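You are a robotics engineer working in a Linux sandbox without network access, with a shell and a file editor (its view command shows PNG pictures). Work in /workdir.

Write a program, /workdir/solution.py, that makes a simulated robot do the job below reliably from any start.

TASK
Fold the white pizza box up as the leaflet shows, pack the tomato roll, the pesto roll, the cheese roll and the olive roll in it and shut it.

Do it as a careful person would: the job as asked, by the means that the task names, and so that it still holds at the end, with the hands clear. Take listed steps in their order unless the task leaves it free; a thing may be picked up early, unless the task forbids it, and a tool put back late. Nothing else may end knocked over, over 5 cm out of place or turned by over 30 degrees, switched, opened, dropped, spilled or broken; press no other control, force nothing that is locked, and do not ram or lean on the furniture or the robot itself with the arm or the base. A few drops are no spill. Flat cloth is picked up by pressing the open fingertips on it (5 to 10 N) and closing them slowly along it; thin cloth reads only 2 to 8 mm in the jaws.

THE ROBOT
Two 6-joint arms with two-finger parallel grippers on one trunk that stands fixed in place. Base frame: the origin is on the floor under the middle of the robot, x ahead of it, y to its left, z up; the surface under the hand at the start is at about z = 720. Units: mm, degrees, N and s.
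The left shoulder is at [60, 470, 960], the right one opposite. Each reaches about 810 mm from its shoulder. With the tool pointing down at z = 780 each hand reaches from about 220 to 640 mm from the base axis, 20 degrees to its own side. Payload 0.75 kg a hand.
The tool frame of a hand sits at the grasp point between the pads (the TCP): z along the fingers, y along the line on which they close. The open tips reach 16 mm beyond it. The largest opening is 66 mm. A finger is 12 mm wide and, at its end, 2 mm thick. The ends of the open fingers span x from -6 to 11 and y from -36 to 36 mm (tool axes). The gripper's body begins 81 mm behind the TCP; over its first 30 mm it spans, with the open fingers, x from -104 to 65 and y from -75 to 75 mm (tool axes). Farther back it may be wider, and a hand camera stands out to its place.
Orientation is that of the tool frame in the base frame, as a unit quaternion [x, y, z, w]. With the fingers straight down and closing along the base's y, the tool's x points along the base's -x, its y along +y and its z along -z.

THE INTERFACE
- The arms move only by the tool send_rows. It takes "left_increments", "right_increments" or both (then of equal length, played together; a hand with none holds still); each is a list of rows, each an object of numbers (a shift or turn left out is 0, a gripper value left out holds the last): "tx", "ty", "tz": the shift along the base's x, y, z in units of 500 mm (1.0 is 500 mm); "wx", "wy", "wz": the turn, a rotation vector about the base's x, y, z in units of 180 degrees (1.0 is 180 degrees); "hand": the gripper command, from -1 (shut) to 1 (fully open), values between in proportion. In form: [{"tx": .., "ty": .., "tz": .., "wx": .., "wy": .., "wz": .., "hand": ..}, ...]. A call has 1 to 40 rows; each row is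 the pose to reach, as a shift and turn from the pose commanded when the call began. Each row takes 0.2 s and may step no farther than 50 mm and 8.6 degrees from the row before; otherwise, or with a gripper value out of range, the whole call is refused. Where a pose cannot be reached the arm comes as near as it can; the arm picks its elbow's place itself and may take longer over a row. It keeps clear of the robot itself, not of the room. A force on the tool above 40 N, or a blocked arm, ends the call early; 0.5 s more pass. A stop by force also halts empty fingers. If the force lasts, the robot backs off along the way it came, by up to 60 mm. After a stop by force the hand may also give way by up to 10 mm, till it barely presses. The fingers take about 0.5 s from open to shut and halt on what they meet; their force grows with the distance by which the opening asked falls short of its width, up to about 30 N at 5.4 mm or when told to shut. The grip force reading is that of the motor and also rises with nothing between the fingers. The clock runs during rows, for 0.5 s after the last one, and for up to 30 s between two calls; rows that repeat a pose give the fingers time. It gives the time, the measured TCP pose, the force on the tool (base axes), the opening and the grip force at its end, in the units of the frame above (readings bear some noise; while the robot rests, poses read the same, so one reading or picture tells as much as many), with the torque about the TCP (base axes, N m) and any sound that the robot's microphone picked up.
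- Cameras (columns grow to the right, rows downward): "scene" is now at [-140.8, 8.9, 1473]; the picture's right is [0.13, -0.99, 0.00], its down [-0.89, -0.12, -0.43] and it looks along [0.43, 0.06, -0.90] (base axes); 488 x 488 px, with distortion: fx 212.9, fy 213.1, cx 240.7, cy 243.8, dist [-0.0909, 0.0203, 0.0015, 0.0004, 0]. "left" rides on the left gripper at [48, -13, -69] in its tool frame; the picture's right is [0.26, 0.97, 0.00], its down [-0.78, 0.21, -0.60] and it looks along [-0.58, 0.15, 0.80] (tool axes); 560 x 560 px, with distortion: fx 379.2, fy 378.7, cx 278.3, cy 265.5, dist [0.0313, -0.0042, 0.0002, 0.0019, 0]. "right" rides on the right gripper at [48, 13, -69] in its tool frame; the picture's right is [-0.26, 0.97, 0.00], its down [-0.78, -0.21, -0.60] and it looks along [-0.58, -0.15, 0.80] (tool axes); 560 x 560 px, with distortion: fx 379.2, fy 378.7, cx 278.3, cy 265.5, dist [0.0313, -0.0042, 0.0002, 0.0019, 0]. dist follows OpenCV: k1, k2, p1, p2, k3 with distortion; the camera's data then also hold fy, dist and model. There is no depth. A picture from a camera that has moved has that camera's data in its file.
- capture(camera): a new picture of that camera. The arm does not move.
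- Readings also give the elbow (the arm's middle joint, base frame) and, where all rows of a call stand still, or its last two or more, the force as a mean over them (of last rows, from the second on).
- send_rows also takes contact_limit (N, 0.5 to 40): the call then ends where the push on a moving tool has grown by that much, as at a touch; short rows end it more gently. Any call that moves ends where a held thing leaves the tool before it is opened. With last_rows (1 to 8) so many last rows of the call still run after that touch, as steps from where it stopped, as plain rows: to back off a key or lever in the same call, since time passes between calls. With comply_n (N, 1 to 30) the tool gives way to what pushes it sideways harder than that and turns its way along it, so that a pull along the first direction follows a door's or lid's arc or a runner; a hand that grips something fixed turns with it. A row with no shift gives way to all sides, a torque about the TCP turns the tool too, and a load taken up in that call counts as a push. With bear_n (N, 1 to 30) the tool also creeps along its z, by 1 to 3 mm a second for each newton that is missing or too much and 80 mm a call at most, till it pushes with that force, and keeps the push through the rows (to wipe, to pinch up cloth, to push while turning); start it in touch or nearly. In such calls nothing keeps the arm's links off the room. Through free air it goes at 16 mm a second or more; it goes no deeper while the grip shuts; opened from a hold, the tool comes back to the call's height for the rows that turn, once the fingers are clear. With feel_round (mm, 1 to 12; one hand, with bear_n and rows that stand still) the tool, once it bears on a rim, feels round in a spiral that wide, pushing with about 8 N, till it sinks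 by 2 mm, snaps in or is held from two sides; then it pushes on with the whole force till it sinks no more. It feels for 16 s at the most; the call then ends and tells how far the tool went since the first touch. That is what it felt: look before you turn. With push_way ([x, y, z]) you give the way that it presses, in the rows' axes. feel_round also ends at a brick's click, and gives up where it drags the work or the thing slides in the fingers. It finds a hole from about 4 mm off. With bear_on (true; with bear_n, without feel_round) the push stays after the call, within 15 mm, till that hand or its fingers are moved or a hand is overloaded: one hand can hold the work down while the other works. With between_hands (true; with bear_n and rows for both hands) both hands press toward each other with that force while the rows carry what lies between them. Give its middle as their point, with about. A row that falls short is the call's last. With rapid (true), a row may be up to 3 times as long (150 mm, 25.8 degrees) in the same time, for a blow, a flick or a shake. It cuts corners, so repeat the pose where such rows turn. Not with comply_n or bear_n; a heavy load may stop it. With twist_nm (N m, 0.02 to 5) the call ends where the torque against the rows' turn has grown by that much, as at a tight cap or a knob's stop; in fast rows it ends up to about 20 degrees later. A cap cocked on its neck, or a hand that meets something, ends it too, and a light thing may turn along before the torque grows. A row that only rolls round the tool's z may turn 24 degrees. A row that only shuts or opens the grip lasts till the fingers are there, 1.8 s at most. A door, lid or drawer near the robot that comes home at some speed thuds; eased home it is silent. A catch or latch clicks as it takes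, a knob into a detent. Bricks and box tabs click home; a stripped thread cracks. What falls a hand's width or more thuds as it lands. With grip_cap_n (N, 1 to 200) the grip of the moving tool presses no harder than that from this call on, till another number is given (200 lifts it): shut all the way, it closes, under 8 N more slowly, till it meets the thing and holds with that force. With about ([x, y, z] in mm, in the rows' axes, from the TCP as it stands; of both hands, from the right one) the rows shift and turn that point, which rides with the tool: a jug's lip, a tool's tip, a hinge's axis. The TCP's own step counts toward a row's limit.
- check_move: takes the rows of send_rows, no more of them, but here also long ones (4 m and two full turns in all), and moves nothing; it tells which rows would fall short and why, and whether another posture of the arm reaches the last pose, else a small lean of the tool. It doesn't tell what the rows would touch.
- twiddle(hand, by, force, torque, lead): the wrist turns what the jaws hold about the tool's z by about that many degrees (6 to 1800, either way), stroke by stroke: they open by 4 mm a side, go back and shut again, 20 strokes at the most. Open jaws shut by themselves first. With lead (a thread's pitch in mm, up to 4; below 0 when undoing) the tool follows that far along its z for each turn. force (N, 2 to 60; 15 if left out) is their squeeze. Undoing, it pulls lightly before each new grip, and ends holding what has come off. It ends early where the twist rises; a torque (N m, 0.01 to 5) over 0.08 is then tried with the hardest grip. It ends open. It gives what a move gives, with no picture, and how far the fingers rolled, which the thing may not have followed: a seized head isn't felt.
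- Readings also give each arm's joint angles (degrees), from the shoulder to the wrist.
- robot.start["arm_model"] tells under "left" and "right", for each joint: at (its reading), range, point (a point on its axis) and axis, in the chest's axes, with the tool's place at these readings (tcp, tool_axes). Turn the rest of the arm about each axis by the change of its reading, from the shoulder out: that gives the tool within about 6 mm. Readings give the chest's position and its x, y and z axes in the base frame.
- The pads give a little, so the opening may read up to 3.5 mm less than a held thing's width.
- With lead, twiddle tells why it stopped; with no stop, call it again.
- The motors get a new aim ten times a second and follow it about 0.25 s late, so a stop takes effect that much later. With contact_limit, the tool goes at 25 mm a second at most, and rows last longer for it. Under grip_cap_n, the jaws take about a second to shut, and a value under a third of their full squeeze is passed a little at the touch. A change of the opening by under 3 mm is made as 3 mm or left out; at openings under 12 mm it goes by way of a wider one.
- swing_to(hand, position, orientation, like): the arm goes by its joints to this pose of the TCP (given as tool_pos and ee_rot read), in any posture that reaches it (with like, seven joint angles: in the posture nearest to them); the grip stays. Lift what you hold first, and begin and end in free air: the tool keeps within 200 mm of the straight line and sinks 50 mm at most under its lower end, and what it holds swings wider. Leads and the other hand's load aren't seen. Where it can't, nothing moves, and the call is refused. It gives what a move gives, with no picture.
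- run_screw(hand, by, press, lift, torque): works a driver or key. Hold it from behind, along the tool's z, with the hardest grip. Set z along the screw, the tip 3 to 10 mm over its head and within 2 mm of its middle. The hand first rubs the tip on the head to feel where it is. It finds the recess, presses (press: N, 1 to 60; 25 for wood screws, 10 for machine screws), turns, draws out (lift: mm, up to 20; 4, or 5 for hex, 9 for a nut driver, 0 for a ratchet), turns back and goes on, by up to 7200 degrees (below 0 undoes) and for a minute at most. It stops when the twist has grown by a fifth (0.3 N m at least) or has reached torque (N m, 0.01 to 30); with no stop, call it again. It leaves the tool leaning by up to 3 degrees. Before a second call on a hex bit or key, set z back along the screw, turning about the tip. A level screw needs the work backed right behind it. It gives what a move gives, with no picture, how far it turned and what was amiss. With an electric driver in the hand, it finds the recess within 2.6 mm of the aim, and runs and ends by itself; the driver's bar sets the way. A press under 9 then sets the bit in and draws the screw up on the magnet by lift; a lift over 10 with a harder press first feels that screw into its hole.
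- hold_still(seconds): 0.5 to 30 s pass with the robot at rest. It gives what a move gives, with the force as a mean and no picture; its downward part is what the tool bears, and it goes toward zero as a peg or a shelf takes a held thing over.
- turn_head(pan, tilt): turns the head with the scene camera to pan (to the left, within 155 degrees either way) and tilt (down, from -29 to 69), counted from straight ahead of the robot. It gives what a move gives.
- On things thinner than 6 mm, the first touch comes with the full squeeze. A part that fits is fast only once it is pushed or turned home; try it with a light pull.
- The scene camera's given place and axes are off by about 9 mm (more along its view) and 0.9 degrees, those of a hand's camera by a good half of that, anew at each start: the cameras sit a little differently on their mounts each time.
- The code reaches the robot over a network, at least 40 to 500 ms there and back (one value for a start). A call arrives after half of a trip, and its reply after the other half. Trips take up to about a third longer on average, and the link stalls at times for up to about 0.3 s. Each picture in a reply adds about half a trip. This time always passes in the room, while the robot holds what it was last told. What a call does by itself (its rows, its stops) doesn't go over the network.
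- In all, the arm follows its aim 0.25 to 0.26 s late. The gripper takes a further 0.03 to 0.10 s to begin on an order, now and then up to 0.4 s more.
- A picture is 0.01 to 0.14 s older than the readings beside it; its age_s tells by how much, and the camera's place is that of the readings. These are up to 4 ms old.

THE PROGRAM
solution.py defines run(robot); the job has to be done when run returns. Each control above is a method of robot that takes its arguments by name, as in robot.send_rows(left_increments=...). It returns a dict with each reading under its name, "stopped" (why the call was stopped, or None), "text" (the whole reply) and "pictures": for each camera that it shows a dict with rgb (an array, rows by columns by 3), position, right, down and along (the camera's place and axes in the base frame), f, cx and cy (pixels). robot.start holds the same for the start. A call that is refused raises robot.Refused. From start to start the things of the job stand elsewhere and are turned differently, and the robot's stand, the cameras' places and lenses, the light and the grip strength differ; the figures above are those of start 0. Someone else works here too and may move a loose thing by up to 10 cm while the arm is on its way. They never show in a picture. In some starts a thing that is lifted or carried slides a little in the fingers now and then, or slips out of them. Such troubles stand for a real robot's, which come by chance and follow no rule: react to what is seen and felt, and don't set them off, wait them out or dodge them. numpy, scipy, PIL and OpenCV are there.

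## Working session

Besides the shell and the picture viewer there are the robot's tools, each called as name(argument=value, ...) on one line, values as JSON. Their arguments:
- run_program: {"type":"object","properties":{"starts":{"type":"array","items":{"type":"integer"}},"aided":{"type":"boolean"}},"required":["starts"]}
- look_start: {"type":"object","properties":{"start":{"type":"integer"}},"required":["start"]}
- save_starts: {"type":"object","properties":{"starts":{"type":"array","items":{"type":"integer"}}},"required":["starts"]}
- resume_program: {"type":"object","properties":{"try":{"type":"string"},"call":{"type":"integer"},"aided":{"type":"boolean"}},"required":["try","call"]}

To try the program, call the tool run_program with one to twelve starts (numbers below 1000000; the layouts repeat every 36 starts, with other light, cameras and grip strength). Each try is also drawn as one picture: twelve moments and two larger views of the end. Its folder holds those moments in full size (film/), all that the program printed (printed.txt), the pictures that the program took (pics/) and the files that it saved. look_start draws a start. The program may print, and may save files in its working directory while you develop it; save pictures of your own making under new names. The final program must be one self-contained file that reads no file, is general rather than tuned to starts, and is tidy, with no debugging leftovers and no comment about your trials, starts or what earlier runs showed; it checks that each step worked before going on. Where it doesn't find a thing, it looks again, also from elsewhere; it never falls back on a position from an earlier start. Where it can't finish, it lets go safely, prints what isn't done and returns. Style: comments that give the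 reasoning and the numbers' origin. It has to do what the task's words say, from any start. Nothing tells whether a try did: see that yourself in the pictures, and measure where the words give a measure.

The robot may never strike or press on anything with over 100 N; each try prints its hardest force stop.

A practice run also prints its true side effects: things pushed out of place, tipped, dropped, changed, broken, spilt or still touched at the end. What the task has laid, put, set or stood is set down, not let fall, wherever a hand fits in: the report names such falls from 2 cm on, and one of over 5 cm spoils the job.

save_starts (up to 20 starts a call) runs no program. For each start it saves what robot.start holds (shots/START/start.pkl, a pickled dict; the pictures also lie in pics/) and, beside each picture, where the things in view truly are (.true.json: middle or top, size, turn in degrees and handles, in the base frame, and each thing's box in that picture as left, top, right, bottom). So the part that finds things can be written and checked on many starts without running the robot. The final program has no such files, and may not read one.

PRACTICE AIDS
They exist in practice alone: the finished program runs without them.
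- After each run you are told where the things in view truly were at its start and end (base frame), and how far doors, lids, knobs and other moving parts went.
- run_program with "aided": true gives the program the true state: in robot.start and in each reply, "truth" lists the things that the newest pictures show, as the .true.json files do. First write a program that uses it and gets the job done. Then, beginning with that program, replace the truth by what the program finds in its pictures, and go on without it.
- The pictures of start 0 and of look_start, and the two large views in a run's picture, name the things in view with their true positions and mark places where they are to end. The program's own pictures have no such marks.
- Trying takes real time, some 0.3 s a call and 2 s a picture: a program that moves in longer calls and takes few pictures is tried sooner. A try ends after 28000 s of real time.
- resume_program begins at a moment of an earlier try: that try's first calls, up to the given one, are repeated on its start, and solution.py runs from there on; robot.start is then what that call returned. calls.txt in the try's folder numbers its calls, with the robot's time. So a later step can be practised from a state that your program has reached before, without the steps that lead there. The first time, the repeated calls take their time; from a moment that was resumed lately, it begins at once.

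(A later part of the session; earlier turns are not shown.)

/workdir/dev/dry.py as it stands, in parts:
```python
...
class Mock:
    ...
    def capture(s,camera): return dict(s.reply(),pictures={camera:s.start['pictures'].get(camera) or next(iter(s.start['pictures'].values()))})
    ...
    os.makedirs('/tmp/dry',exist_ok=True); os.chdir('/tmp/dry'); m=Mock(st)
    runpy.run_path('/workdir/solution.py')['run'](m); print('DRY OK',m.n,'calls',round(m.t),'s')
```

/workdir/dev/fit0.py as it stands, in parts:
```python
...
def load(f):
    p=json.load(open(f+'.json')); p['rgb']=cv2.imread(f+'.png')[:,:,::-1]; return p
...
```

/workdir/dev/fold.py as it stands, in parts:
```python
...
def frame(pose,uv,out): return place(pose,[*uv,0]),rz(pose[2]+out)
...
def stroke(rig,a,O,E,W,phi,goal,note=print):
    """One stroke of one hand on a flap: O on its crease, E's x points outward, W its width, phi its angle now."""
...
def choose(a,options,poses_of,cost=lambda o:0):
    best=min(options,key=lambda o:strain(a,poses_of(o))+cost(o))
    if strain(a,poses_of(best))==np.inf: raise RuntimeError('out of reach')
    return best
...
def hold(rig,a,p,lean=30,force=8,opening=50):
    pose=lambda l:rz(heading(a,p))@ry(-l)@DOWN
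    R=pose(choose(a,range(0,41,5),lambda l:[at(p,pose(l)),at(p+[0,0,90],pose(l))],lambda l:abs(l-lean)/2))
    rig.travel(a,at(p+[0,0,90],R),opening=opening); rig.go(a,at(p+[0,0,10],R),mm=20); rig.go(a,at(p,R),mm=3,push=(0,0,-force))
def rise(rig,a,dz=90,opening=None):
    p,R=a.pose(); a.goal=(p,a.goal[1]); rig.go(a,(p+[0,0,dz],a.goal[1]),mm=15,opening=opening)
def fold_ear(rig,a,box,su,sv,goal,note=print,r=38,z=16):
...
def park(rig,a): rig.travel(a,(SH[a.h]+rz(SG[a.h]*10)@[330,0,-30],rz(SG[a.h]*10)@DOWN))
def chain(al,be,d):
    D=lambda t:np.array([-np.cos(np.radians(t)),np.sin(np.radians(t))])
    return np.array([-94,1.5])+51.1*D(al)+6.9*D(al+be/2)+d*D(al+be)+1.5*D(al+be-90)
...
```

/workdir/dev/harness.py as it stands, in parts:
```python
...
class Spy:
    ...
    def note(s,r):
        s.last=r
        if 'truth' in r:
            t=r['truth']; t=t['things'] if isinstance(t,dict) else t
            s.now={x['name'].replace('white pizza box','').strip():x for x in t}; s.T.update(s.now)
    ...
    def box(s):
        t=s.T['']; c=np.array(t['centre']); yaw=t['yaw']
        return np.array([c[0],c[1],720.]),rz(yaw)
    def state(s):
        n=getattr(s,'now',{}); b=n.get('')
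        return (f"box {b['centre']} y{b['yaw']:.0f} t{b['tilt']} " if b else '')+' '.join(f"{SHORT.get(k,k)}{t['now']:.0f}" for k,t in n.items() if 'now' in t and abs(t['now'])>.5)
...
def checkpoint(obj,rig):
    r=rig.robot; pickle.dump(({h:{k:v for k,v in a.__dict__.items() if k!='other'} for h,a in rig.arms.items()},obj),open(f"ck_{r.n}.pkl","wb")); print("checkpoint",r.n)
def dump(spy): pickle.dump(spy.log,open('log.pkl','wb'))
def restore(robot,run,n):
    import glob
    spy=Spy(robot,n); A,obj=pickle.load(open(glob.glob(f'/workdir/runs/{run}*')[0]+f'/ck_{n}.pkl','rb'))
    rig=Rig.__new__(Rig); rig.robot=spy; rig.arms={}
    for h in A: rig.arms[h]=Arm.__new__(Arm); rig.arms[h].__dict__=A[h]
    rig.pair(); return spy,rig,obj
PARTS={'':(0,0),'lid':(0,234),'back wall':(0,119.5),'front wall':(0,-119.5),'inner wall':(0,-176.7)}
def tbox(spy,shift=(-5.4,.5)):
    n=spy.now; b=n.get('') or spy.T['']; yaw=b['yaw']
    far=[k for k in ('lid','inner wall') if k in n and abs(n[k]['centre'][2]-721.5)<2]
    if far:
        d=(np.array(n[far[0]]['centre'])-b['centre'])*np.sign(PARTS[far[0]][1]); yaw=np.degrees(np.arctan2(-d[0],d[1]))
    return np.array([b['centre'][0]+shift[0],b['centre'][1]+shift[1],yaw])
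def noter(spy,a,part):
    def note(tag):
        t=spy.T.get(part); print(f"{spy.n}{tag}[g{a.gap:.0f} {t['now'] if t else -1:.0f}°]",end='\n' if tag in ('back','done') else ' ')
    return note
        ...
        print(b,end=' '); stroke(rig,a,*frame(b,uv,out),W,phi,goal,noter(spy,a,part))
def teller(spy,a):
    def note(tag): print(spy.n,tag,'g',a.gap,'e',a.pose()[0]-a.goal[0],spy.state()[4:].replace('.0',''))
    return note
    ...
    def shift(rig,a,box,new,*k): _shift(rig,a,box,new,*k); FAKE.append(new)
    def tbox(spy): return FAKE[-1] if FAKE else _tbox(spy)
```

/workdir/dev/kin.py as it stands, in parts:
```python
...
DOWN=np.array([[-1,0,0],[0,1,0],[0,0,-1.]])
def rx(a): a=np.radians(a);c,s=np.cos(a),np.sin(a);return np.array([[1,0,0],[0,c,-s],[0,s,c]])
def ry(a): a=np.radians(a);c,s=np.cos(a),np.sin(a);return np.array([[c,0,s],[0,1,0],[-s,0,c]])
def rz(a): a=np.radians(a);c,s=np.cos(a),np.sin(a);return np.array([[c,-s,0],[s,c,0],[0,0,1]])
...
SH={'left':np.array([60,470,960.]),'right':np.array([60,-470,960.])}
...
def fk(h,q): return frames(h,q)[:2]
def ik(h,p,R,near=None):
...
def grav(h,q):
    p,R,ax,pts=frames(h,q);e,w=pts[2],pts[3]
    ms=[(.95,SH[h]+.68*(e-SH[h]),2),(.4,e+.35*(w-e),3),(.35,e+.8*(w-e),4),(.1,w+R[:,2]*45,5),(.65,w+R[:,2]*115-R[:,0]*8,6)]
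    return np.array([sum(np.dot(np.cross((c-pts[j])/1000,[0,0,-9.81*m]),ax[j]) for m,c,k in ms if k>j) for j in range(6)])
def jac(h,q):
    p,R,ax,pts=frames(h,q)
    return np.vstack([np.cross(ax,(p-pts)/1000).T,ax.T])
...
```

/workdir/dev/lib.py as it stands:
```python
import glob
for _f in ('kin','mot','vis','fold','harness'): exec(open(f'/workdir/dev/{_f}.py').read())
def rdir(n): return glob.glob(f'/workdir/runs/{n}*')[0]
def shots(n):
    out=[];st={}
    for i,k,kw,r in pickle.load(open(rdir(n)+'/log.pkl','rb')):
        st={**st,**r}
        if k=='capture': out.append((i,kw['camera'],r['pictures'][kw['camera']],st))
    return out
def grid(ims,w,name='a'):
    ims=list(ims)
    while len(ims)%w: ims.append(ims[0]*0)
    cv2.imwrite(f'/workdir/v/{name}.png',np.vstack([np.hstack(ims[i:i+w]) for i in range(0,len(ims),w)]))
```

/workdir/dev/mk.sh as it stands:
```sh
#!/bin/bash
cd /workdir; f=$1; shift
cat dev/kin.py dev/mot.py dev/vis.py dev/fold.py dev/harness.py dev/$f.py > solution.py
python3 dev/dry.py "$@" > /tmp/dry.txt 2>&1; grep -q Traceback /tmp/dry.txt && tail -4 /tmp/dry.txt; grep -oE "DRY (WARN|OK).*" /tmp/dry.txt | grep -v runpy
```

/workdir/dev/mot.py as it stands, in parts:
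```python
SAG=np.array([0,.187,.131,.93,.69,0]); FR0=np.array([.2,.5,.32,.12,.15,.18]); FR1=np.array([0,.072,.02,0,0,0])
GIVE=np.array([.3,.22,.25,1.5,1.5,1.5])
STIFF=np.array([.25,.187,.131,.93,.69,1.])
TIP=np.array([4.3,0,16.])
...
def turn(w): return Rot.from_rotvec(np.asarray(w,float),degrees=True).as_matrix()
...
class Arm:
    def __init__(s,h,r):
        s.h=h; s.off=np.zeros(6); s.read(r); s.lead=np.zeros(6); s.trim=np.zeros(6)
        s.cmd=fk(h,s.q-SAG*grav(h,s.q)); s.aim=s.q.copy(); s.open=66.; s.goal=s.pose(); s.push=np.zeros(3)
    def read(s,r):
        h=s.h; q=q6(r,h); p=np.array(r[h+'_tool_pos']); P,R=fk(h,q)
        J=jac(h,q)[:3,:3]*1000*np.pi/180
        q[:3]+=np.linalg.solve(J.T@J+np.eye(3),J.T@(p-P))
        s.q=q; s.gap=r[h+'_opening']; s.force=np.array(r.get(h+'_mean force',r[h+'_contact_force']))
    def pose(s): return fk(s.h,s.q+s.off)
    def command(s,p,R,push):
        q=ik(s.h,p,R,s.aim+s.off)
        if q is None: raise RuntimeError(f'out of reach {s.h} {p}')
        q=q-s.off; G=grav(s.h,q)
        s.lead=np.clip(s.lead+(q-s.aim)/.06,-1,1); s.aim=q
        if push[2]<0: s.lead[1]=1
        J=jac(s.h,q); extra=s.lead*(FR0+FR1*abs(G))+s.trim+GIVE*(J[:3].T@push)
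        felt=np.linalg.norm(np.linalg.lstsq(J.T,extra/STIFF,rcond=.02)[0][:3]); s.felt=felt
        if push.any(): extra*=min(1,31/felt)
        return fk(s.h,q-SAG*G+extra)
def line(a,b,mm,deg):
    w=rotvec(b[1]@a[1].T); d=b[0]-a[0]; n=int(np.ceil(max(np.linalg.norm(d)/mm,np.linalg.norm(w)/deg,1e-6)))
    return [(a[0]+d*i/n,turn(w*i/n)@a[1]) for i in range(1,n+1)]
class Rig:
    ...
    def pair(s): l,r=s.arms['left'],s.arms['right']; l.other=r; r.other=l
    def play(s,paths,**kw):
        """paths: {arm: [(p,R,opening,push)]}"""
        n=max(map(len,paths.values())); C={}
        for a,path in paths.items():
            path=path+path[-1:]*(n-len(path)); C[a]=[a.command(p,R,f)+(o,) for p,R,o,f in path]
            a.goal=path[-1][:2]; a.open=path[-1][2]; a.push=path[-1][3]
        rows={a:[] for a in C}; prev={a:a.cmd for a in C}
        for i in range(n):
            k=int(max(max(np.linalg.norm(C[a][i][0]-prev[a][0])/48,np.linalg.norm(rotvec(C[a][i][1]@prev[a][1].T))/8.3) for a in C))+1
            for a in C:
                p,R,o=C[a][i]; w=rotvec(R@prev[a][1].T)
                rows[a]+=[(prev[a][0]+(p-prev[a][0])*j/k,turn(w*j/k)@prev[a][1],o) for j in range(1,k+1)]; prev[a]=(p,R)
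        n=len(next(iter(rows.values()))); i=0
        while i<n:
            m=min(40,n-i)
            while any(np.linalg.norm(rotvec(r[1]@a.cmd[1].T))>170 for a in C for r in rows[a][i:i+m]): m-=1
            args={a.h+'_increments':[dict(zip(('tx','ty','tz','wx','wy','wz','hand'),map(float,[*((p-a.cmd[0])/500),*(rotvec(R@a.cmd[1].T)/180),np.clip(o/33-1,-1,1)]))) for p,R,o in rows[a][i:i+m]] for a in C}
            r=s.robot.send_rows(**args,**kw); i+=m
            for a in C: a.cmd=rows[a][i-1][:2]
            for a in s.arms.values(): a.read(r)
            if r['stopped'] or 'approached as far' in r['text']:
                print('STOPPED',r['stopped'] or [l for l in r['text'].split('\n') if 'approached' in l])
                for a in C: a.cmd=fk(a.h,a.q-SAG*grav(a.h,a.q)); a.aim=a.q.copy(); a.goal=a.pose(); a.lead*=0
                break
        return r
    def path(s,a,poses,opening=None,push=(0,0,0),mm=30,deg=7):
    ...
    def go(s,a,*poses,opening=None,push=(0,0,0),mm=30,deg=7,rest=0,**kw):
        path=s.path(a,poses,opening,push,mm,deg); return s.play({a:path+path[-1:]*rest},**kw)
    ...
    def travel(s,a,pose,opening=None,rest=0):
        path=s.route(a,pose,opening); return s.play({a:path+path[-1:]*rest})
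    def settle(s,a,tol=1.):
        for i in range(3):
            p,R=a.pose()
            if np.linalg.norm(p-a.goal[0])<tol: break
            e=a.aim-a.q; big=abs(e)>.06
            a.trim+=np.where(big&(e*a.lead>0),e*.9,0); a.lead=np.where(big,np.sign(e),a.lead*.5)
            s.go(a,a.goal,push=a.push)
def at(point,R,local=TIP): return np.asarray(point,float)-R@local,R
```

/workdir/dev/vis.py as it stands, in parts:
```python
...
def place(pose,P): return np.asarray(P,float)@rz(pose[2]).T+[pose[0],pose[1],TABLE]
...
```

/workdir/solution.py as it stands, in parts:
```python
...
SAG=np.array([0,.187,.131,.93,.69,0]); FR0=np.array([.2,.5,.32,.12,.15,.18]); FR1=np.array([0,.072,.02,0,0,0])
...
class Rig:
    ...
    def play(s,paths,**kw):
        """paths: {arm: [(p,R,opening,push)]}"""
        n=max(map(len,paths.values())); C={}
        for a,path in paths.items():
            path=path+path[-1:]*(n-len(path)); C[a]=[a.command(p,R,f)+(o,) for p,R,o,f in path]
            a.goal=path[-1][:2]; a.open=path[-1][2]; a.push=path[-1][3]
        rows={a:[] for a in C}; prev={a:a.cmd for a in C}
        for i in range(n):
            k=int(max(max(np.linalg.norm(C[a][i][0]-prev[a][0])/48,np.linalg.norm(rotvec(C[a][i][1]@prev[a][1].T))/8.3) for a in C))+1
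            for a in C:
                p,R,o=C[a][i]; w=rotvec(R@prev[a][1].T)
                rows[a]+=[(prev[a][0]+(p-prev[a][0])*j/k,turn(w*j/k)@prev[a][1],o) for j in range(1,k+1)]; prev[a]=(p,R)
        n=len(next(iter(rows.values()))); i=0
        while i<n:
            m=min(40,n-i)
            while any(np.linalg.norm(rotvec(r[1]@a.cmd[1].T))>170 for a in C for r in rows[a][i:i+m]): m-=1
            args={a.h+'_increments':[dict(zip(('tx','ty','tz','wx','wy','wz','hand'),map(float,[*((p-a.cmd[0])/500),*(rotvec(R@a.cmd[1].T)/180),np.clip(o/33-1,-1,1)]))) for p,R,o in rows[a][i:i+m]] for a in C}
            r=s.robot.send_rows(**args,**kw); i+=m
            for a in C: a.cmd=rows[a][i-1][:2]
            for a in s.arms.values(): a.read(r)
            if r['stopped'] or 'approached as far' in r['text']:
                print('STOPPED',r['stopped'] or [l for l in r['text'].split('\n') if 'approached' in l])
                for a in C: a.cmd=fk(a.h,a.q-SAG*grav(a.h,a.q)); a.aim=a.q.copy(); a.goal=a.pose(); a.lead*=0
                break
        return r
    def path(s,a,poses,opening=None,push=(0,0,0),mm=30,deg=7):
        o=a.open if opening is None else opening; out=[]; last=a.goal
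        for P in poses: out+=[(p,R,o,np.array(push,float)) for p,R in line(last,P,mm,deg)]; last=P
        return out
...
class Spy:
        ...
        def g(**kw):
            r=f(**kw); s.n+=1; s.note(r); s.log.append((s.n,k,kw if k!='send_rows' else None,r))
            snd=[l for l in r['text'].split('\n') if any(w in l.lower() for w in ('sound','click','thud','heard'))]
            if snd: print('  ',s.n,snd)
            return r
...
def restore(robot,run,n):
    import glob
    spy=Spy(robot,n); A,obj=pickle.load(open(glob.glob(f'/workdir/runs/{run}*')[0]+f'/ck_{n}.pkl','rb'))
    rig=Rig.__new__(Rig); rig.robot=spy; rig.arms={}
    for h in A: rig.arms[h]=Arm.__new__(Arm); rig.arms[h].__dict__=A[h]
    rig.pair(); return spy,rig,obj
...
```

View /workdir/v/a.png

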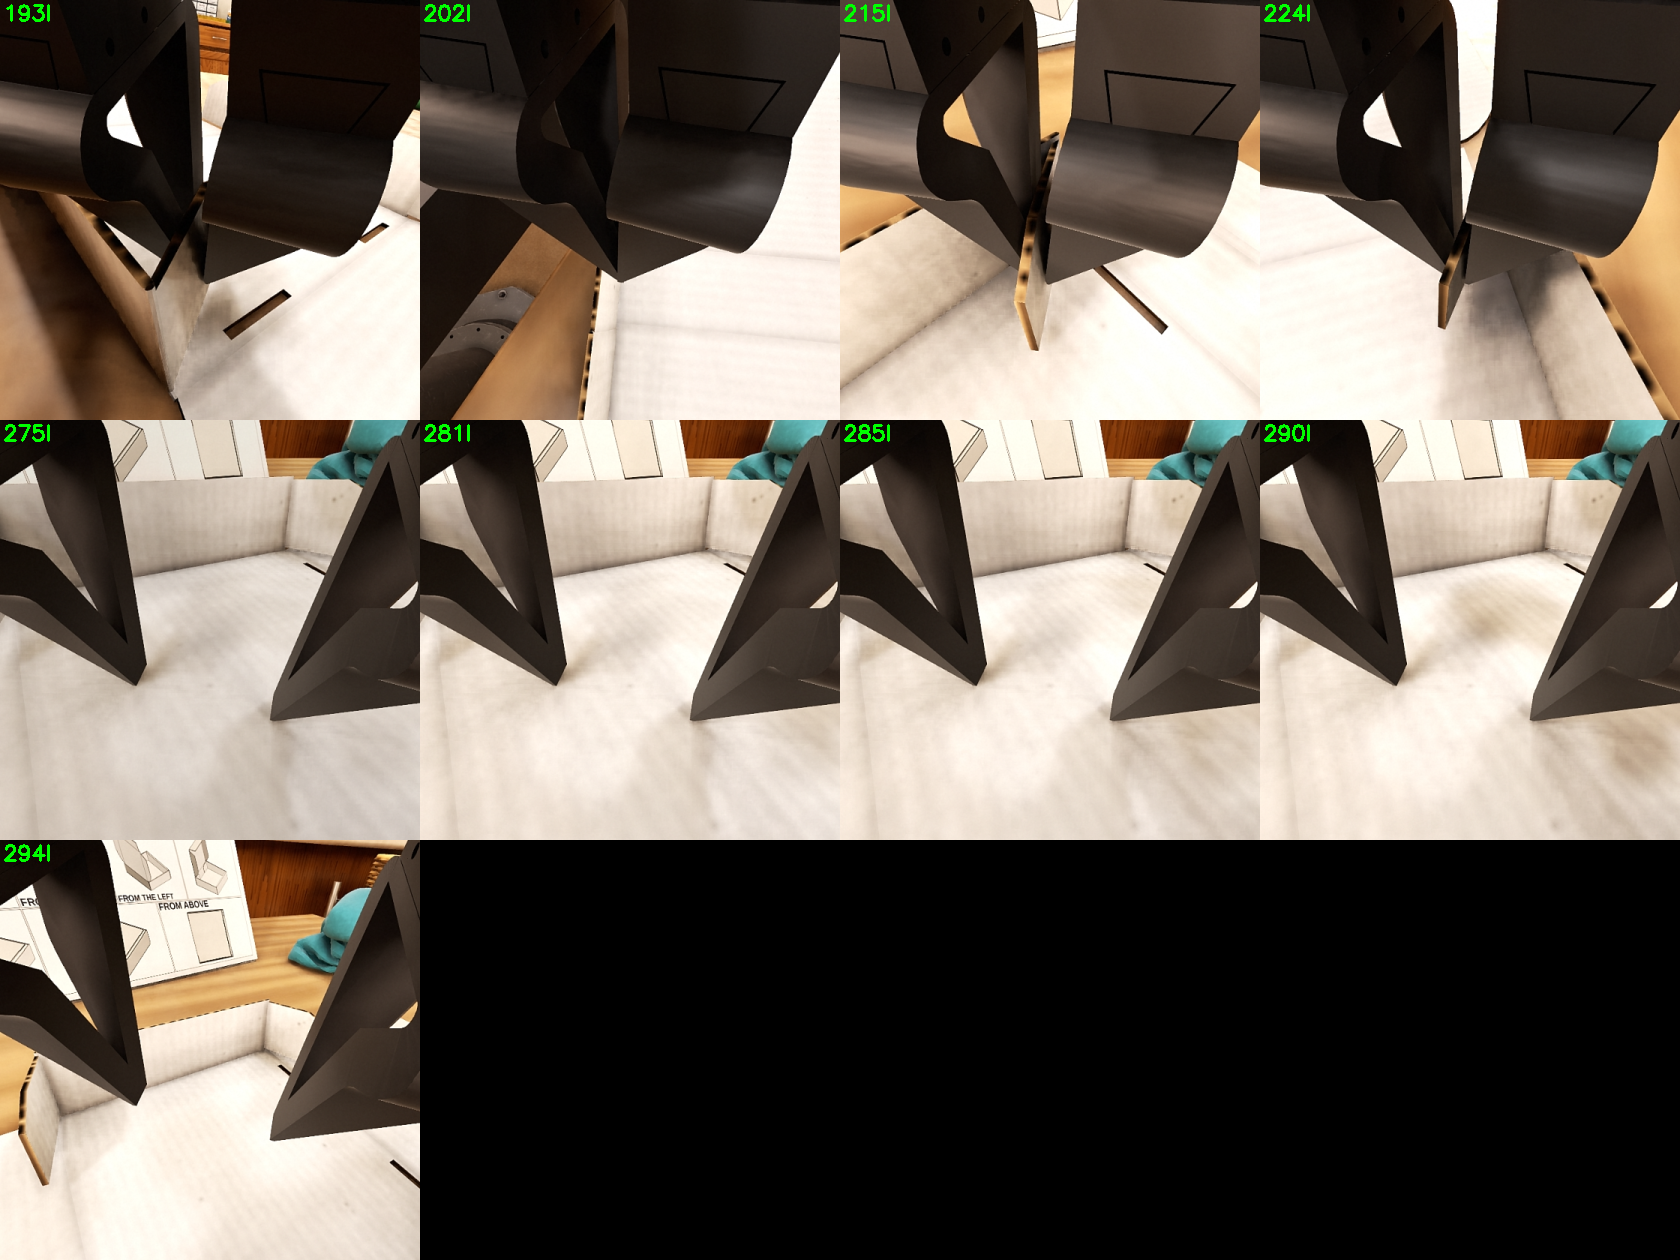

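```bash
cd /workdir; cat > /tmp/t.py <<'E'
exec(open('/workdir/dev/lib.py').read())
np.set_printoptions(precision=2)
for f in ['018_start35/ck_38','019_start35/ck_177','021_start35/ck_191','022_start35/ck_191','023_start35/ck_229','023_start35/ck_268','023_start35/ck_294']:
    A,_=pickle.load(open(f'/workdir/runs/{f}.pkl','rb'))
    for h,a in A.items():
        qc=ik(h,*a['cmd'],a['q']); G=grav(h,a['q'])
        print(f[:3],f[-3:],h[0],'q-aim',a['q']-a['aim'],'lead',a['lead'].round(1),'dead',(FR0+FR1*abs(G))[:3],'trim',a['trim'][:3],'push',a['push'],'err',(fk(h,a['q']+a['off'])[0]-a['goal'][0]).round(1),'F',a['force'])
print(A['left']['off'],A['right']['off'])
L=pickle.load(open(rdir('023')+'/log.pkl','rb'))
for n,k,kw,r in L:
    if k=='send_rows' and (185<n<195 or 268<n<292):
        a=Arm('right',r); a.off=A['right']['off']; p,R=a.pose(); print(n,(p+R@TIP).round(1),a.q[:3].round(2),a.force)
E
python3 /tmp/t.py
```

```text
018 _38 l q-aim [ 0.23  0.43  0.64 -0.66 -1.35  0.65] lead [ 1.  -1.  -1.   0.4  1.   1. ] dead [0.2  0.93 0.37] trim [0. 0. 0.] push [0. 0. 0.] err [-0.8  0.3 -5.2] F [-2.1  2.  -9.7]
018 _38 r q-aim [ 0.18 -0.21  0.47 -0.24 -0.24 -0.08] lead [ 1.   1.  -1.   1.  -0.9 -1. ] dead [0.2  1.14 0.39] trim [0. 0. 0.] push [0. 0. 0.] err [-1.5 -0.1 -0.6] F [-16.2 -18.4  -1.2]
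019 177 l q-aim [ 0.24  0.19  0.6  -0.33 -0.61 -0.01] lead [ 1. -1. -1. -1.  1.  1.] dead [0.2  0.91 0.37] trim [0. 0. 0.] push [0. 0. 0.] err [-2.6  1.  -3.4] F [-3.   1.5 -9.4]
019 177 r q-aim [ 0.18 -0.19  0.36 -0.24 -0.14 -0.08] lead [ 1.   1.  -1.   1.  -0.9 -1. ] dead [0.2  1.14 0.39] trim [0. 0. 0.] push [0. 0. 0.] err [-1.5  0.  -0.3] F [-4.1 -4.7 -1. ]
021 191 l q-aim [-0.24 -0.51  1.4   0.51 -0.9  -0.91] lead [-1.  -1.  -1.   0.9  1.  -0.8] dead [0.2  1.11 0.38] trim [0. 0. 0.] push [0. 0. 0.] err [-2.   2.8 -2. ] F [-2.9  1.2 -9.6]
021 191 r q-aim [ 0.15 -0.95  1.11 -0.68  1.44  0.42] lead [ 1.  1. -1. -1. -1. -1.] dead [0.2  1.07 0.38] trim [0. 0. 0.] push [ 0.  0. -8.] err [-6.  -5.9  0.9] F [-6.9 -9.8 13.3]
022 191 l q-aim [-0.22 -0.34  1.    0.51 -0.63 -0.82] lead [-1.  -1.  -1.   0.8  1.  -0.7] dead [0.2  0.97 0.37] trim [0. 0. 0.] push [0. 0. 0.] err [-3.1  2.1 -1.6] F [ -3.1   0.7 -10.1]
022 191 r q-aim [ 0.21 -1.21  1.64 -0.48  0.86  0.22] lead [ 1.  1. -1. -1. -1. -1.] dead [0.2  1.18 0.39] trim [0. 0. 0.] push [ 0.  0. -8.] err [-5.4 -4.7  1.7] F [-2.2 -2.6  8.1]
023 229 l q-aim [-0.35 -0.08  0.56  0.28 -0.14 -0.46] lead [-1. -1. -1. -1.  1.  1.] dead [0.2  0.88 0.37] trim [0. 0. 0.] push [0. 0. 0.] err [-3.1  1.7 -1.5] F [ -3.9   0.3 -10. ]
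023 229 r q-aim [-0.56 -0.33 -0.31 -0.18  0.56 -0.68] lead [-1. -1.  1.  1.  1. -1.] dead [0.2  0.82 0.38] trim [0. 0. 0.] push [0. 0. 0.] err [ 0.6 -3.8  3.4] F [15.2  3.4 -2. ]
023 268 l q-aim [-0.21 -0.48  0.39  0.17  0.73  0.24] lead [-1.  1. -1.  1. -1.  1.] dead [0.2  1.05 0.37] trim [0. 0. 0.] push [  0.   0. -10.] err [-1.4  3.5  1.7] F [-3.1  3.1 19.2]
023 268 r q-aim [-0.56 -0.34 -0.31 -0.18  0.86 -0.58] lead [-1. -1.  1.  1.  1. -1.] dead [0.2  0.82 0.38] trim [0. 0. 0.] push [0. 0. 0.] err [-0.4 -3.9  3.4] F [ 9.2  3.1 -3.8]
023 294 l q-aim [-0.04 -0.28  0.9   0.26 -0.86 -0.2 ] lead [-1.  -1.  -1.   0.5  1.  -0.4] dead [0.2  1.03 0.38] trim [0. 0. 0.] push [0. 0. 0.] err [-1.7  1.4 -1.4] F [-2.7  2.5 -8.6]
023 294 r q-aim [-0.01 -1.02  1.27  0.39  0.14 -0.37] lead [ 1. -1. -1.  1.  1. -1.] dead [0.2  1.14 0.39] trim [0. 0. 0.] push [0. 0. 0.] err [-3.5 -3.3  3. ] F [-1.3 -2.7 -9.4]
[-0.76 -0.15 -0.07  1.87  2.67  1.44] [-0.8   0.05  0.22  1.62  2.07 -4.68]
186 [478.6  67.2 740.1] [53.06 61.   55.14] [-14.5 -20.5   7.8]
187 [474.9  64.1 724.2] [53.08 62.49 54.85] [-6.6 -8.6  8.5]
188 [475.1  64.3 724.3] [53.08 62.52 54.78] [-4.1 -5.7  8.5]
189 [475.2  64.3 724.3] [53.08 62.5  54.85] [-3.7 -5.9  8. ]
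190 [475.   64.5 724.3] [53.1  62.51 54.83] [-4.55 -5.64  7.8 ]
191 [474.9  64.8 724.6] [53.12 62.48 54.87] [-4.9 -6.   7.7]
192 [474.7  64.4 721.8] [53.09 62.78 54.79] [-3.4 -4.6  4.5]
194 [474.7  64.4 721.8] [53.09 62.78 54.79] [-3.7 -4.7  4.4]
269 [ 395.3 -139.8  800. ] [ 39.19  24.3  110.96] [-9.6 -9.1  4.7]
270 [ 394.2 -136.2  732.6] [ 39.57  34.3  111.14] [-9.1 -8.6  9.6]
271 [ 393.1 -126.7  731.4] [ 40.89  35.04 109.64] [-9.  -8.5  7. ]
272 [395.3 -85.8 765.3] [ 43.37  33.35 105.27] [-1.1 -4.1 -6.4]
273 [394.5 -78.2 771.1] [ 42.48  33.27 106.57] [ 10.6   8.3 -10.5]
274 [393.3 -65.2 778.9] [ 42.96  33.3  106.43] [ -8.7 -10.3   6.8]
276 [393.1 -48.3 785.1] [ 44.01  34.01 104.63] [ -8.2 -13.5   8.3]
277 [393.9 -32.4 785.9] [ 45.55  35.34 101.5 ] [ -9.4 -14.8   7.6]
278 [394.1 -17.9 785.1] [46.79 36.81 98.92] [ -9.7 -18.2   9.9]
279 [390.2  -0.3 779.2] [48.68 38.98 95.88] [ -8.7 -10.6   7.5]
280 [391.4   1.  775. ] [49.64 39.64 93.69] [ -8.7 -11.2   6.4]
282 [393.7   1.8 772.3] [51.03 40.5  89.71] [-10.4 -13.4   5.2]
283 [394.2   2.5 768.6] [52.29 41.79 85.84] [-11.5 -14.6   3.5]
284 [393.5   1.2 766. ] [53.65 43.37 81.12] [-11.8 -16.7   4.4]
286 [392.7  -1.4 762.9] [54.84 44.94 77.38] [-12.  -18.1   2.9]
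287 [393.3  -3.8 762. ] [55.9  47.34 71.71] [-11.8 -19.1   3.3]
288 [394.5  -7.1 761.1] [57.64 52.02 61.89] [ -7.9 -12.    3.9]
289 [394.4  -6.9 761.2] [57.68 52.02 61.88] [-5.48 -9.73  3.28]
291 [394.4  -8.6 758.2] [57.67 52.32 61.89] [-2.63 -3.    3.53]
```

```bash
cd /workdir; cat > dev/replay.py <<'E'
import sys,pickle,glob,os,runpy,io,contextlib,numpy as np
def replay(run):
    d=glob.glob(f'/workdir/runs/{run}*')[0]; L=pickle.load(open(d+'/log.pkl','rb')); os.makedirs('/tmp/rep',exist_ok=True); os.chdir('/tmp/rep')
    src=open(d+'/solution.py').read(); g={}; exec(src,g); out=[]; RIG=[]
    import re
    m=re.search(r"restore\(robot,'(\d+)',(\d+)\)",src[src.rindex('def run'):])
    st={}
    if m:
        for n,k,kw,r in pickle.load(open(glob.glob(f'/workdir/runs/{m[1]}*')[0]+'/log.pkl','rb')):
            if n<=int(m[2]): st.update(r)
    class Mock:
        Refused=Exception; start=st; i=0
        def __getattr__(s,k):
            def f(**kw):
                n,k2,_,r=L[Mock.i]; Mock.i+=1; assert k==k2; return r
            return f
    play=g['Rig'].play
    def play2(s,paths,**kw):
        q0={a:a.q.copy() for a in paths}; r=play(s,paths,**kw)
        for a in paths: out.append(dict(n=s.robot.n,h=a.h,q0=q0[a],q=a.q.copy(),qc=g['ik'](a.h,*a.cmd,a.q),aim=a.aim.copy(),lead=a.lead.copy(),push=a.push,F=a.force,z=(a.pose()[0]+a.pose()[1]@g['TIP'])[2],gap=a.gap,bad=bool(r['stopped']) or 'approached' in r['text']))
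        return r
    g['Rig'].play=play2
    with contextlib.redirect_stdout(io.StringIO()):
        try: g['run'](Mock())
        except Exception as e: print(e,file=sys.stderr)
    return out
E
cat > /tmp/t.py <<'E'
exec(open('/workdir/dev/lib.py').read())
sys.path.insert(0,'/workdir/dev'); from replay import replay
np.set_printoptions(precision=2)
O=replay('023')
for o in O:
    if o['h']=='right' or 229<o['n']<232 or o['n']<185 or 259<o['n']<268:
        G=grav(o['h'],o['q']); print(o['n'],o['h'][0],'q',o['q'][1:3].round(),'dq',(o['q']-o['q0'])[:3].round(1),'q-qc',(o['q']-o['qc'])[:3],'sag',(SAG*G)[1:3],'lead',o['lead'][:3].round(1),'res',(o['q']-o['qc']-SAG*G)[:3],'z',round(o['z']))
E
python3 /tmp/t.py
```

```text
178 r q [  1. 109.] dq [ -9.3 -41.3  51.2] q-qc [-0.3  1.1 -0.3] sag [0.9 0.4] lead [-1. -1.  1.] res [-0.3  0.2 -0.7] z 940
179 l q [ 14. 119.] dq [ 1.9 -4.9  3. ] q-qc [-0.3  2.2  0.1] sag [1.  0.3] lead [ 1. -1.  1.] res [-0.3  1.2 -0.3] z 815
180 l q [ 24. 121.] dq [ 0.4 10.   1.7] q-qc [ 0.   0.1 -0. ] sag [1.1 0.3] lead [1. 1. 1.] res [ 0.  -0.9 -0.3] z 748
181 l q [ 24. 121.] dq [-0.   0.1  0.1] q-qc [0.  0.3 0.1] sag [1.1 0.3] lead [1. 1. 1.] res [ 0.  -0.8 -0.2] z 747
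182 l q [ 21. 128.] dq [ 4.4 -3.3  6.7] q-qc [-0.   2.   0.1] sag [1.  0.2] lead [ 1. -1.  1.] res [-0.   1.  -0.2] z 747
183 l q [ 21. 128.] dq [-0.   0.   0.1] q-qc [-0.1  2.   0.2] sag [1.  0.2] lead [ 1. -1.  1.] res [-0.1  1.  -0.1] z 747
184 l q [ 10. 127.] dq [  0.1 -11.3  -1.2] q-qc [0.  1.9 1.3] sag [0.9 0.3] lead [ 1. -1. -1.] res [0. 1. 1.] z 813
185 r q [53. 56.] dq [ 13.5  51.7 -53.2] q-qc [-0.1 -0.9  2.6] sag [1.8 0.5] lead [ 1.  1. -1.] res [-0.1 -2.6  2.2] z 818
186 r q [61. 55.] dq [ 0.   8.5 -0.9] q-qc [-0.1 -0.8  2.3] sag [1.8 0.5] lead [ 1.  1. -1.] res [-0.1 -2.6  1.8] z 740
187 r q [62. 55.] dq [ 0.   1.5 -0.3] q-qc [ 0.  -1.   1.9] sag [1.8 0.5] lead [ 1.  1. -1.] res [ 0.  -2.8  1.4] z 724
206 r q [55. 59.] dq [-0.  -8.   3.9] q-qc [-0.1  2.3  1. ] sag [1.8 0.5] lead [ 1. -1.  1.] res [-0.1  0.6  0.6] z 784
207 r q [52. 55.] dq [ 7.3 -2.6 -3.7] q-qc [-0.2  1.9  2.3] sag [1.8 0.5] lead [ 1. -1. -1.] res [-0.2  0.1  1.8] z 816
208 r q [59. 55.] dq [0.  7.2 0.3] q-qc [-0.1 -1.2  2.4] sag [1.8 0.5] lead [ 1.  1. -1.] res [-0.1 -3.1  1.9] z 746
209 r q [61. 55.] dq [-0.   1.8  0. ] q-qc [-0.1 -1.1  2.2] sag [1.8 0.5] lead [ 1.  1. -1.] res [-0.1 -2.9  1.7] z 725
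228 r q [53. 59.] dq [ 0.2 -8.2  3.9] q-qc [-0.1  1.9  2.2] sag [1.8 0.5] lead [ 1.  -1.  -0.4] res [-0.1  0.1  1.7] z 786
229 r q [ -0. 115.] dq [-50.5 -53.6  56.2] q-qc [-0.4  1.3 -0.3] sag [0.8 0.4] lead [-1. -1.  1.] res [-0.4  0.5 -0.7] z 917
230 l q [40. 77.] dq [ 33.9  26.2 -43.7] q-qc [-0.3 -0.2  1.9] sag [1.5 0.4] lead [ 1.  1. -1.] res [-0.3 -1.8  1.5] z 797
231 l q [48. 77.] dq [0.2 7.  0.5] q-qc [-0.2 -0.   1.1] sag [1.6 0.4] lead [1. 1. 0.] res [-0.2 -1.6  0.7] z 732
260 l q [ 11. 124.] dq [  8.9 -25.8  39.4] q-qc [0.2 1.5 0.2] sag [0.9 0.3] lead [ 1. -1.  1.] res [ 0.2  0.6 -0.1] z 819
261 l q [ 22. 126.] dq [-0.  10.8  2. ] q-qc [ 0.2 -0.4  0.4] sag [1.  0.3] lead [1. 1. 1.] res [ 0.2 -1.4  0.1] z 750
262 l q [ 22. 126.] dq [-0.2  0.1  0.1] q-qc [-0.  -0.3  0.4] sag [1.  0.3] lead [1. 1. 1.] res [-0.  -1.3  0.2] z 749
263 l q [46. 76.] dq [ 13.3  24.5 -49.4] q-qc [-0.2  0.1  1.4] sag [1.6 0.4] lead [ 1.  1. -1.] res [-0.2 -1.5  1. ] z 749
264 l q [47. 76.] dq [ 0.1  0.3 -0.6] q-qc [-0.1  0.4  0.9] sag [1.6 0.4] lead [ 1.  1. -1.] res [-0.1 -1.2  0.5] z 748
265 l q [39. 75.] dq [ 0.2 -7.2 -0.9] q-qc [-0.   2.3  1.8] sag [1.5 0.4] lead [ 1. -1. -1.] res [-0.   0.7  1.4] z 817
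266 l q [30. 95.] dq [-17.6  -9.8  20.1] q-qc [0.2 2.2 0.4] sag [1.4 0.4] lead [-1. -1.  1.] res [ 0.2  0.9 -0. ] z 813
267 l q [39. 96.] dq [-0.2  9.6  1.1] q-qc [-0.   0.2  0.8] sag [1.4 0.4] lead [-1.   1.  -0.5] res [-0.  -1.2  0.5] z 733
269 r q [ 24. 111.] dq [28.9 24.8 -4.3] q-qc [-0.9 -0.4  1. ] sag [1.2 0.4] lead [ 1.  1. -1.] res [-0.9 -1.6  0.7] z 800
270 r q [ 34. 111.] dq [ 0.4 10.   0.2] q-qc [-0.5 -0.7  1.3] sag [1.3 0.3] lead [ 1.  1. -1.] res [-0.5 -2.   1. ] z 733
271 r q [ 35. 110.] dq [ 1.3  0.7 -1.5] q-qc [-0.3 -0.6  1.4] sag [1.3 0.3] lead [ 1.  1. -1.] res [-0.3 -1.9  1.1] z 731
272 r q [ 33. 105.] dq [ 2.5 -1.7 -4.4] q-qc [-0.8  1.8  1.2] sag [1.3 0.4] lead [ 1. -1. -1.] res [-0.8  0.5  0.8] z 765
273 r q [ 33. 107.] dq [-0.9 -0.1  1.3] q-qc [-0.4  2.   0.3] sag [1.3 0.3] lead [-1. -1.  1.] res [-0.4  0.6 -0. ] z 771
274 r q [ 33. 106.] dq [ 0.5  0.  -0.1] q-qc [-0.7 -0.6  1.4] sag [1.3 0.4] lead [ 1.  1. -1.] res [-0.7 -1.9  1.1] z 779
276 r q [ 34. 105.] dq [ 1.1  0.7 -1.8] q-qc [-0.9 -0.9  1.8] sag [1.4 0.4] lead [ 1.  1. -1.] res [-0.9 -2.2  1.4] z 785
277 r q [ 35. 102.] dq [ 1.5  1.3 -3.1] q-qc [-0.9 -0.7  1.5] sag [1.4 0.4] lead [ 1.  1. -1.] res [-0.9 -2.1  1.1] z 786
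278 r q [37. 99.] dq [ 1.2  1.5 -2.6] q-qc [-1.  -0.9  1.7] sag [1.4 0.4] lead [ 1.  1. -1.] res [-1.  -2.3  1.3] z 785
279 r q [39. 96.] dq [ 1.9  2.2 -3. ] q-qc [-0.3 -0.6  1.4] sag [1.5 0.4] lead [ 1.  1. -1.] res [-0.3 -2.1  1.1] z 779
280 r q [40. 94.] dq [ 1.   0.7 -2.2] q-qc [-0.3 -0.6  1.6] sag [1.5 0.4] lead [ 1.  1. -1.] res [-0.3 -2.1  1.2] z 775
282 r q [40. 90.] dq [ 1.4  0.9 -4. ] q-qc [-0.4 -0.6  1.7] sag [1.5 0.4] lead [ 1.  1. -1.] res [-0.4 -2.1  1.3] z 772
283 r q [42. 86.] dq [ 1.3  1.3 -3.9] q-qc [-0.4 -0.5  1.6] sag [1.5 0.4] lead [ 1.  1. -1.] res [-0.4 -2.1  1.2] z 769
284 r q [43. 81.] dq [ 1.4  1.6 -4.7] q-qc [-0.4 -0.6  1.6] sag [1.6 0.4] lead [ 1.  1. -1.] res [-0.4 -2.2  1.2] z 766
286 r q [45. 77.] dq [ 1.2  1.6 -3.7] q-qc [-0.2 -0.8  2.1] sag [1.6 0.4] lead [ 1.  1. -1.] res [-0.2 -2.4  1.7] z 763
287 r q [47. 72.] dq [ 1.1  2.4 -5.7] q-qc [-0.4 -0.8  2. ] sag [1.6 0.4] lead [ 1.  1. -1.] res [-0.4 -2.4  1.6] z 762
288 r q [52. 62.] dq [ 1.7  4.7 -9.8] q-qc [-0.3 -0.5  1.7] sag [1.7 0.4] lead [ 1.  1. -1.] res [-0.3 -2.2  1.3] z 761
289 r q [52. 62.] dq [ 0. -0. -0.] q-qc [-0.3 -0.5  1.7] sag [1.7 0.4] lead [ 1.  1. -1.] res [-0.3 -2.2  1.3] z 761
291 r q [52. 62.] dq [-0.   0.3  0. ] q-qc [-0.1 -0.9  1.7] sag [1.7 0.4] lead [ 1.  1. -1.] res [-0.1 -2.6  1.3] z 758
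292 r q [46. 59.] dq [-0.  -6.2 -2.9] q-qc [-0.2  1.8  2.1] sag [1.7 0.5] lead [ 1. -1. -1.] res [-0.2  0.2  1.7] z 831
```

```bash
cd /workdir; cat > /tmp/t.py <<'E'
exec(open('/workdir/dev/lib.py').read())
sys.path.insert(0,'/workdir/dev'); from replay import replay
np.set_printoptions(precision=2)
for run in ('023','019','008'):
  O=replay(run)
  for h in SH:
    X=[];Y=[];JJ=[]
    for o in O:
        if o['h']!=h: continue
        if o['bad']: break
        if o['push'].any() and o['z']<730 or (o['gap']<5 and o['z']<780) or o['z']<728: continue
        q=o['q']; G=grav(h,q); J=jac(h,q).copy(); J[:3]*=1000*np.pi/180; R=fk(h,q)[1]; J[3:]=R.T@J[3:]; Ji=np.linalg.inv(J)
        for j in range(6):
            if abs(o['lead'][j])<.99 or abs(q[j]-o['q0'][j])<.7: continue
            x=np.zeros(18); x[:6]=Ji[j]; x[6+j]=-o['lead'][j]*(FR0+FR1*abs(G))[j]; x[12+j]=(SAG*G)[j]
            X.append(x); Y.append(q[j]-o['qc'][j]-x[6+j]-x[12+j]); JJ.append(j)
    if len(Y)<10: continue
    X=np.array(X);Y=np.array(Y);JJ=np.array(JJ); w=1/np.array([.15,.2,.2,.3,.3,.3])[JJ]; P=np.diag(1/np.r_[[6]*3,[1]*3,[.4]*6,[.15]*6])
    b=np.linalg.lstsq(np.vstack([X*w[:,None],P]),np.r_[Y*w,np.zeros(18)],rcond=None)[0]; e=Y-X@b
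    print(run,h,len(Y),'d',b[:6],'fr',1+b[6:12],'sag',1+b[13:17],'rms0',np.array([Y[JJ==j].std() for j in range(6)]),'rms',np.array([e[JJ==j].std() for j in range(6)]))
E
python3 /tmp/t.py 2>&1 | cut -c1-330
```

```text
'left_joint angles'
023 left 30 d [-0.7  1.8 -2.1  0.1  0.2  0.2] fr [1.  1.1 1.3 1.1 1.3 1. ] sag [1. 1. 1. 1.] rms0 [0.1 0.1 0.2 0.5 0.3 0.4] rms [0.1 0.1 0.1 0.4 0.3 0.3]
023 right 123 d [-0.5 -4.9  2.4  0.4  0.4  0.1] fr [0.7 1.2 1.4 0.7 1.4 0.2] sag [0.9 0.9 1.  0.7] rms0 [0.3 0.3 0.5 1.3 0.5 1.2] rms [0.2 0.2 0.2 0.6 0.2 0.6]
019 left 18 d [-1.7  2.8 -6.2 -0.2  0.5  0.2] fr [0.9 1.1 1.  1.  1.3 1.1] sag [0.9 1.  1.  1. ] rms0 [0.  0.3 0.2 0.1 0.5 0.1] rms [0.  0.2 0.2 0.1 0.4 0.1]
```

```bash
cd /workdir; python3 - <<'E'
s=open('dev/mot.py').read()
s=s.replace("FR0=np.array([.2,.5,.32,.12,.15,.18]); FR1=np.array([0,.072,.02,0,0,0])","FR0=np.array([.2,.56,.42,.12,.2,.15]); FR1=np.array([0,.08,.026,0,0,0])")
s=s.replace("s.push=np.zeros(3)\n    def read","s.push=np.zeros(3); s.fresh()\n    def fresh(s): s.drag=np.ones(6); s.doubt=np.diag(np.r_[[6]*3,[.8]*3,[.25]*6]**2)\n    def read")
a=s.index("        J=jac(s.h,q); extra="); b=s.index("def line")
s=s[:a]+'''        J=jac(s.h,q); rub=s.lead*s.drag*(FR0+FR1*abs(G)); press=GIVE*(J[:3].T@push); feel=np.linalg.pinv(J.T,rcond=.02)[:3]/STIFF
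        share=next((k for k in np.arange(1,.4,-.05) if np.linalg.norm(feel@(rub+k*press))<32),.4)
        return fk(s.h,q-SAG*G+rub+share*press)
    def learn(s,before):
        G=grav(s.h,s.q); J=jac(s.h,s.q); J[:3]*=np.radians(1000); J[3:]=s.cmd[1].T@J[3:]; rub=s.lead*(FR0+FR1*abs(G)); qc=ik(s.h,*s.cmd,s.q)
        if qc is None or abs(s.q[4])<12: return
        use=(abs(s.lead)>.99)&((s.q-before)*s.lead>.7); H=np.c_[np.linalg.inv(J),-np.diag(rub)][use]; miss=(s.q-qc-SAG*G+rub*s.drag)[use]
        S=H@s.doubt@H.T+np.diag(np.array([.2,.2,.2,.5,.35,.5])[use]**2)
        if not use.any() or miss@np.linalg.solve(S,miss)>40: return
        K=s.doubt@H.T@np.linalg.inv(S); x=K@miss; s.doubt=s.doubt-K@H@s.doubt+np.diag(np.r_[[.15]*3,[.02]*3,[.005]*6]**2)
        s.cmd=(s.cmd[0]+x[:3],s.cmd[1]@turn(x[3:6])); s.drag=s.drag+x[6:]
    def halt(s):
        s.cmd=fk(s.h,s.q-SAG*grav(s.h,s.q)); s.aim=s.q.copy(); s.goal=s.pose(); s.lead*=0
        s.doubt[:6]=0; s.doubt[:,:6]=0; s.doubt[:6,:6]=np.diag(np.r_[[6]*3,[.8]*3]**2)
'''+s[b:]
s=s.replace("def play(s,paths,**kw):","def play(s,paths,free=False,**kw):").replace("n=max(map(len,paths.values())); C={}","n=max(map(len,paths.values())); C={}; before={a:a.q.copy() for a in paths}")
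s=s.replace("""                for a in C: a.cmd=fk(a.h,a.q-SAG*grav(a.h,a.q)); a.aim=a.q.copy(); a.goal=a.pose(); a.lead*=0
                break
        return r""","""                for a in C: a.halt()
                return r
        if free:
            for a in C: a.learn(before[a])
        return r""")
s=s.replace("return s.play({a:path+path[-1:]*rest})\n    def settle","return s.play({a:path+path[-1:]*rest},free=True)\n    def settle")
a=s.index("    def settle"); b=s.index("def at(")
s=s[:a]+s[b:]
open('dev/mot.py','w').write(s)
s=open('dev/fold.py').read()
s=s.replace("mm=15)","mm=15,free=True)").replace("mm=20)","mm=20,free=True)").replace("mm=15,opening=opening)","mm=15,opening=opening,free=True)")
s=s[:s.index("def chain")]+'''def chain(al,wt,iw,d):
    D=lambda t:np.array([-np.cos(np.radians(t)),np.sin(np.radians(t))])
    return np.array([-94,1.5])+51.1*D(al)+6.9*D(al+wt)+d*D(al+wt+iw)+1.5*D(al+wt+iw-90)
def fold_front(rig,a,box,bent,note=print):
    edge=chain(0,bent,0,49.5); under=min(edge[1]-2,14)
    W=[(edge-[12,under],35,0),(edge-[-2,under],35,0)]
    W+=[(chain(al,bent+3,0,47)-[0,under],35,0) for al in (8,16,25,35,45)]
    W+=[(chain(al,wt,0,d),lean,g) for al,wt,d,lean,g in ((58,20,38,38,20),(72,20,36,42,36),(85,22,33,45,48),(90,45,30,45,50))]
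    for wt,iw,d,z in ((68,0,29,38),(88,0,28,33),(92,20,27,31),(92,40,26,30),(92,58,25,29),(91,75,24,28),(90,90,24,28.6)):
        A=chain(90,wt,iw,d); d=A-[-95.5,z]; W.append((A,np.degrees(np.arctan2(d[1],d[0])),np.hypot(*d)))
    def poses(o):
        s,u,side=o; return [at(place(box,[u,*A]),rz(box[2])@rx(lean)@ry(side)@rz(90-90*s)@DOWN,TIP+[0,s*g/2,0]) for A,lean,g in W]
    o=choose(a,[(s,u,l) for s in (1,-1) for u in (0,-20) for l in (0,-10,-20)],poses,lambda o:abs(o[2])+abs(o[1])/5); P=poses(o); print(o)
    rig.travel(a,(P[0][0]+[0,0,70],P[0][1]),opening=0); rig.go(a,(P[0][0]+[0,0,6],P[0][1]),mm=15,free=True); rig.go(a,P[0],mm=3)
    for i in range(1,len(W)):
        sub=line(P[i-1],P[i],6,4); f=rz(box[2])@[0,2,0]
        rig.play({a:[q+(W[i-1][2]+(W[i][2]-W[i-1][2])*(j+1)/len(sub),f) for j,q in enumerate(sub)]},grip_cap_n=200); note(f'w{i}')
    rig.go(a,a.goal,opening=0,push=f,rest=3); note('shut')
    rig.go(a,a.goal,opening=40,rest=2); note('open'); rise(rig,a,70)
'''
open('dev/fold.py','w').write(s)
s=open('dev/harness.py').read()
s=s.replace("    rig.pair(); return","    [a.fresh() for a in rig.arms.values() if not hasattr(a,'doubt')]; rig.pair(); return")
s=s.replace("""spy.state()[4:].replace('.0',''))""","""spy.state()[4:].replace('.0','') if not keys else ' '.join(w for w in spy.state().split()[4:] if w.rstrip('-0123456789') in keys))""").replace("def teller(spy,a):","def teller(spy,a,*keys):")
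open('dev/harness.py','w').write(s)
E
cat > dev/e14.py <<'E'
def run(robot):
    spy,rig,b=restore(robot,'019',177); L=rig.arms['left']; R=rig.arms['right']; quiet=lambda t:0
    try:
        for p in ([330,-250,950.],[450,-100,900],[350,-300,850],[420,-150,950]): rig.travel(R,(np.array(p),rz(p[2]-900)@DOWN))
        shift(rig,L,tbox(spy),np.array([412,258,0.]),-1); print(spy.state())
        for su,u in ((-1,70),(1,-55)):
            hold(rig,R,place(tbox(spy),[u,-182,3]),lean=35,opening=30,force=10); teller(spy,R,'y')('hold')
            for sv in (-1,1):
                fold_ear(rig,L,tbox(spy),su,sv,153,quiet); print(spy.state())
            rise(rig,R,60)
        park(rig,R); checkpoint(b,rig)
        for i in range(4):
            phi=spy.T['inner wall']['now']+spy.T['wall top']['now']
            if phi>8: break
            stroke(rig,L,*frame(tbox(spy),(0,-145.1),-90),56.4,phi,150,noter(spy,L,'wall top')); print(spy.state())
        shift(rig,L,tbox(spy),np.array([415,80,0.]),-1)
        hold(rig,L,place(tbox(spy),[0,35,3]),force=10); checkpoint(b,rig)
        fold_front(rig,R,tbox(spy),phi,teller(spy,R,'FW','WT','IW','LS','LFE')); rise(rig,L,80); spy.capture(camera='left'); print(spy.state(),L.drag,R.drag); checkpoint(b,rig)
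    finally: dump(spy)
E
dev/mk.sh e14 019 177; grep -E "^\(|^-?1 " /tmp/dry.txt | cut -c1-40
```

```text
DRY OK 129 calls 237 s
(-1, 10) box [457.0, 249.0, 721.0] y-5 t
(1, 0) box [457.0, 249.0, 721.0] y-5 t0 
(1, 0) box [457.0, 249.0, 721.0] y-5 t0 
(-1, 0) box [457.0, 249.0, 721.0] y-5 t0
(1, -20, -10)
```

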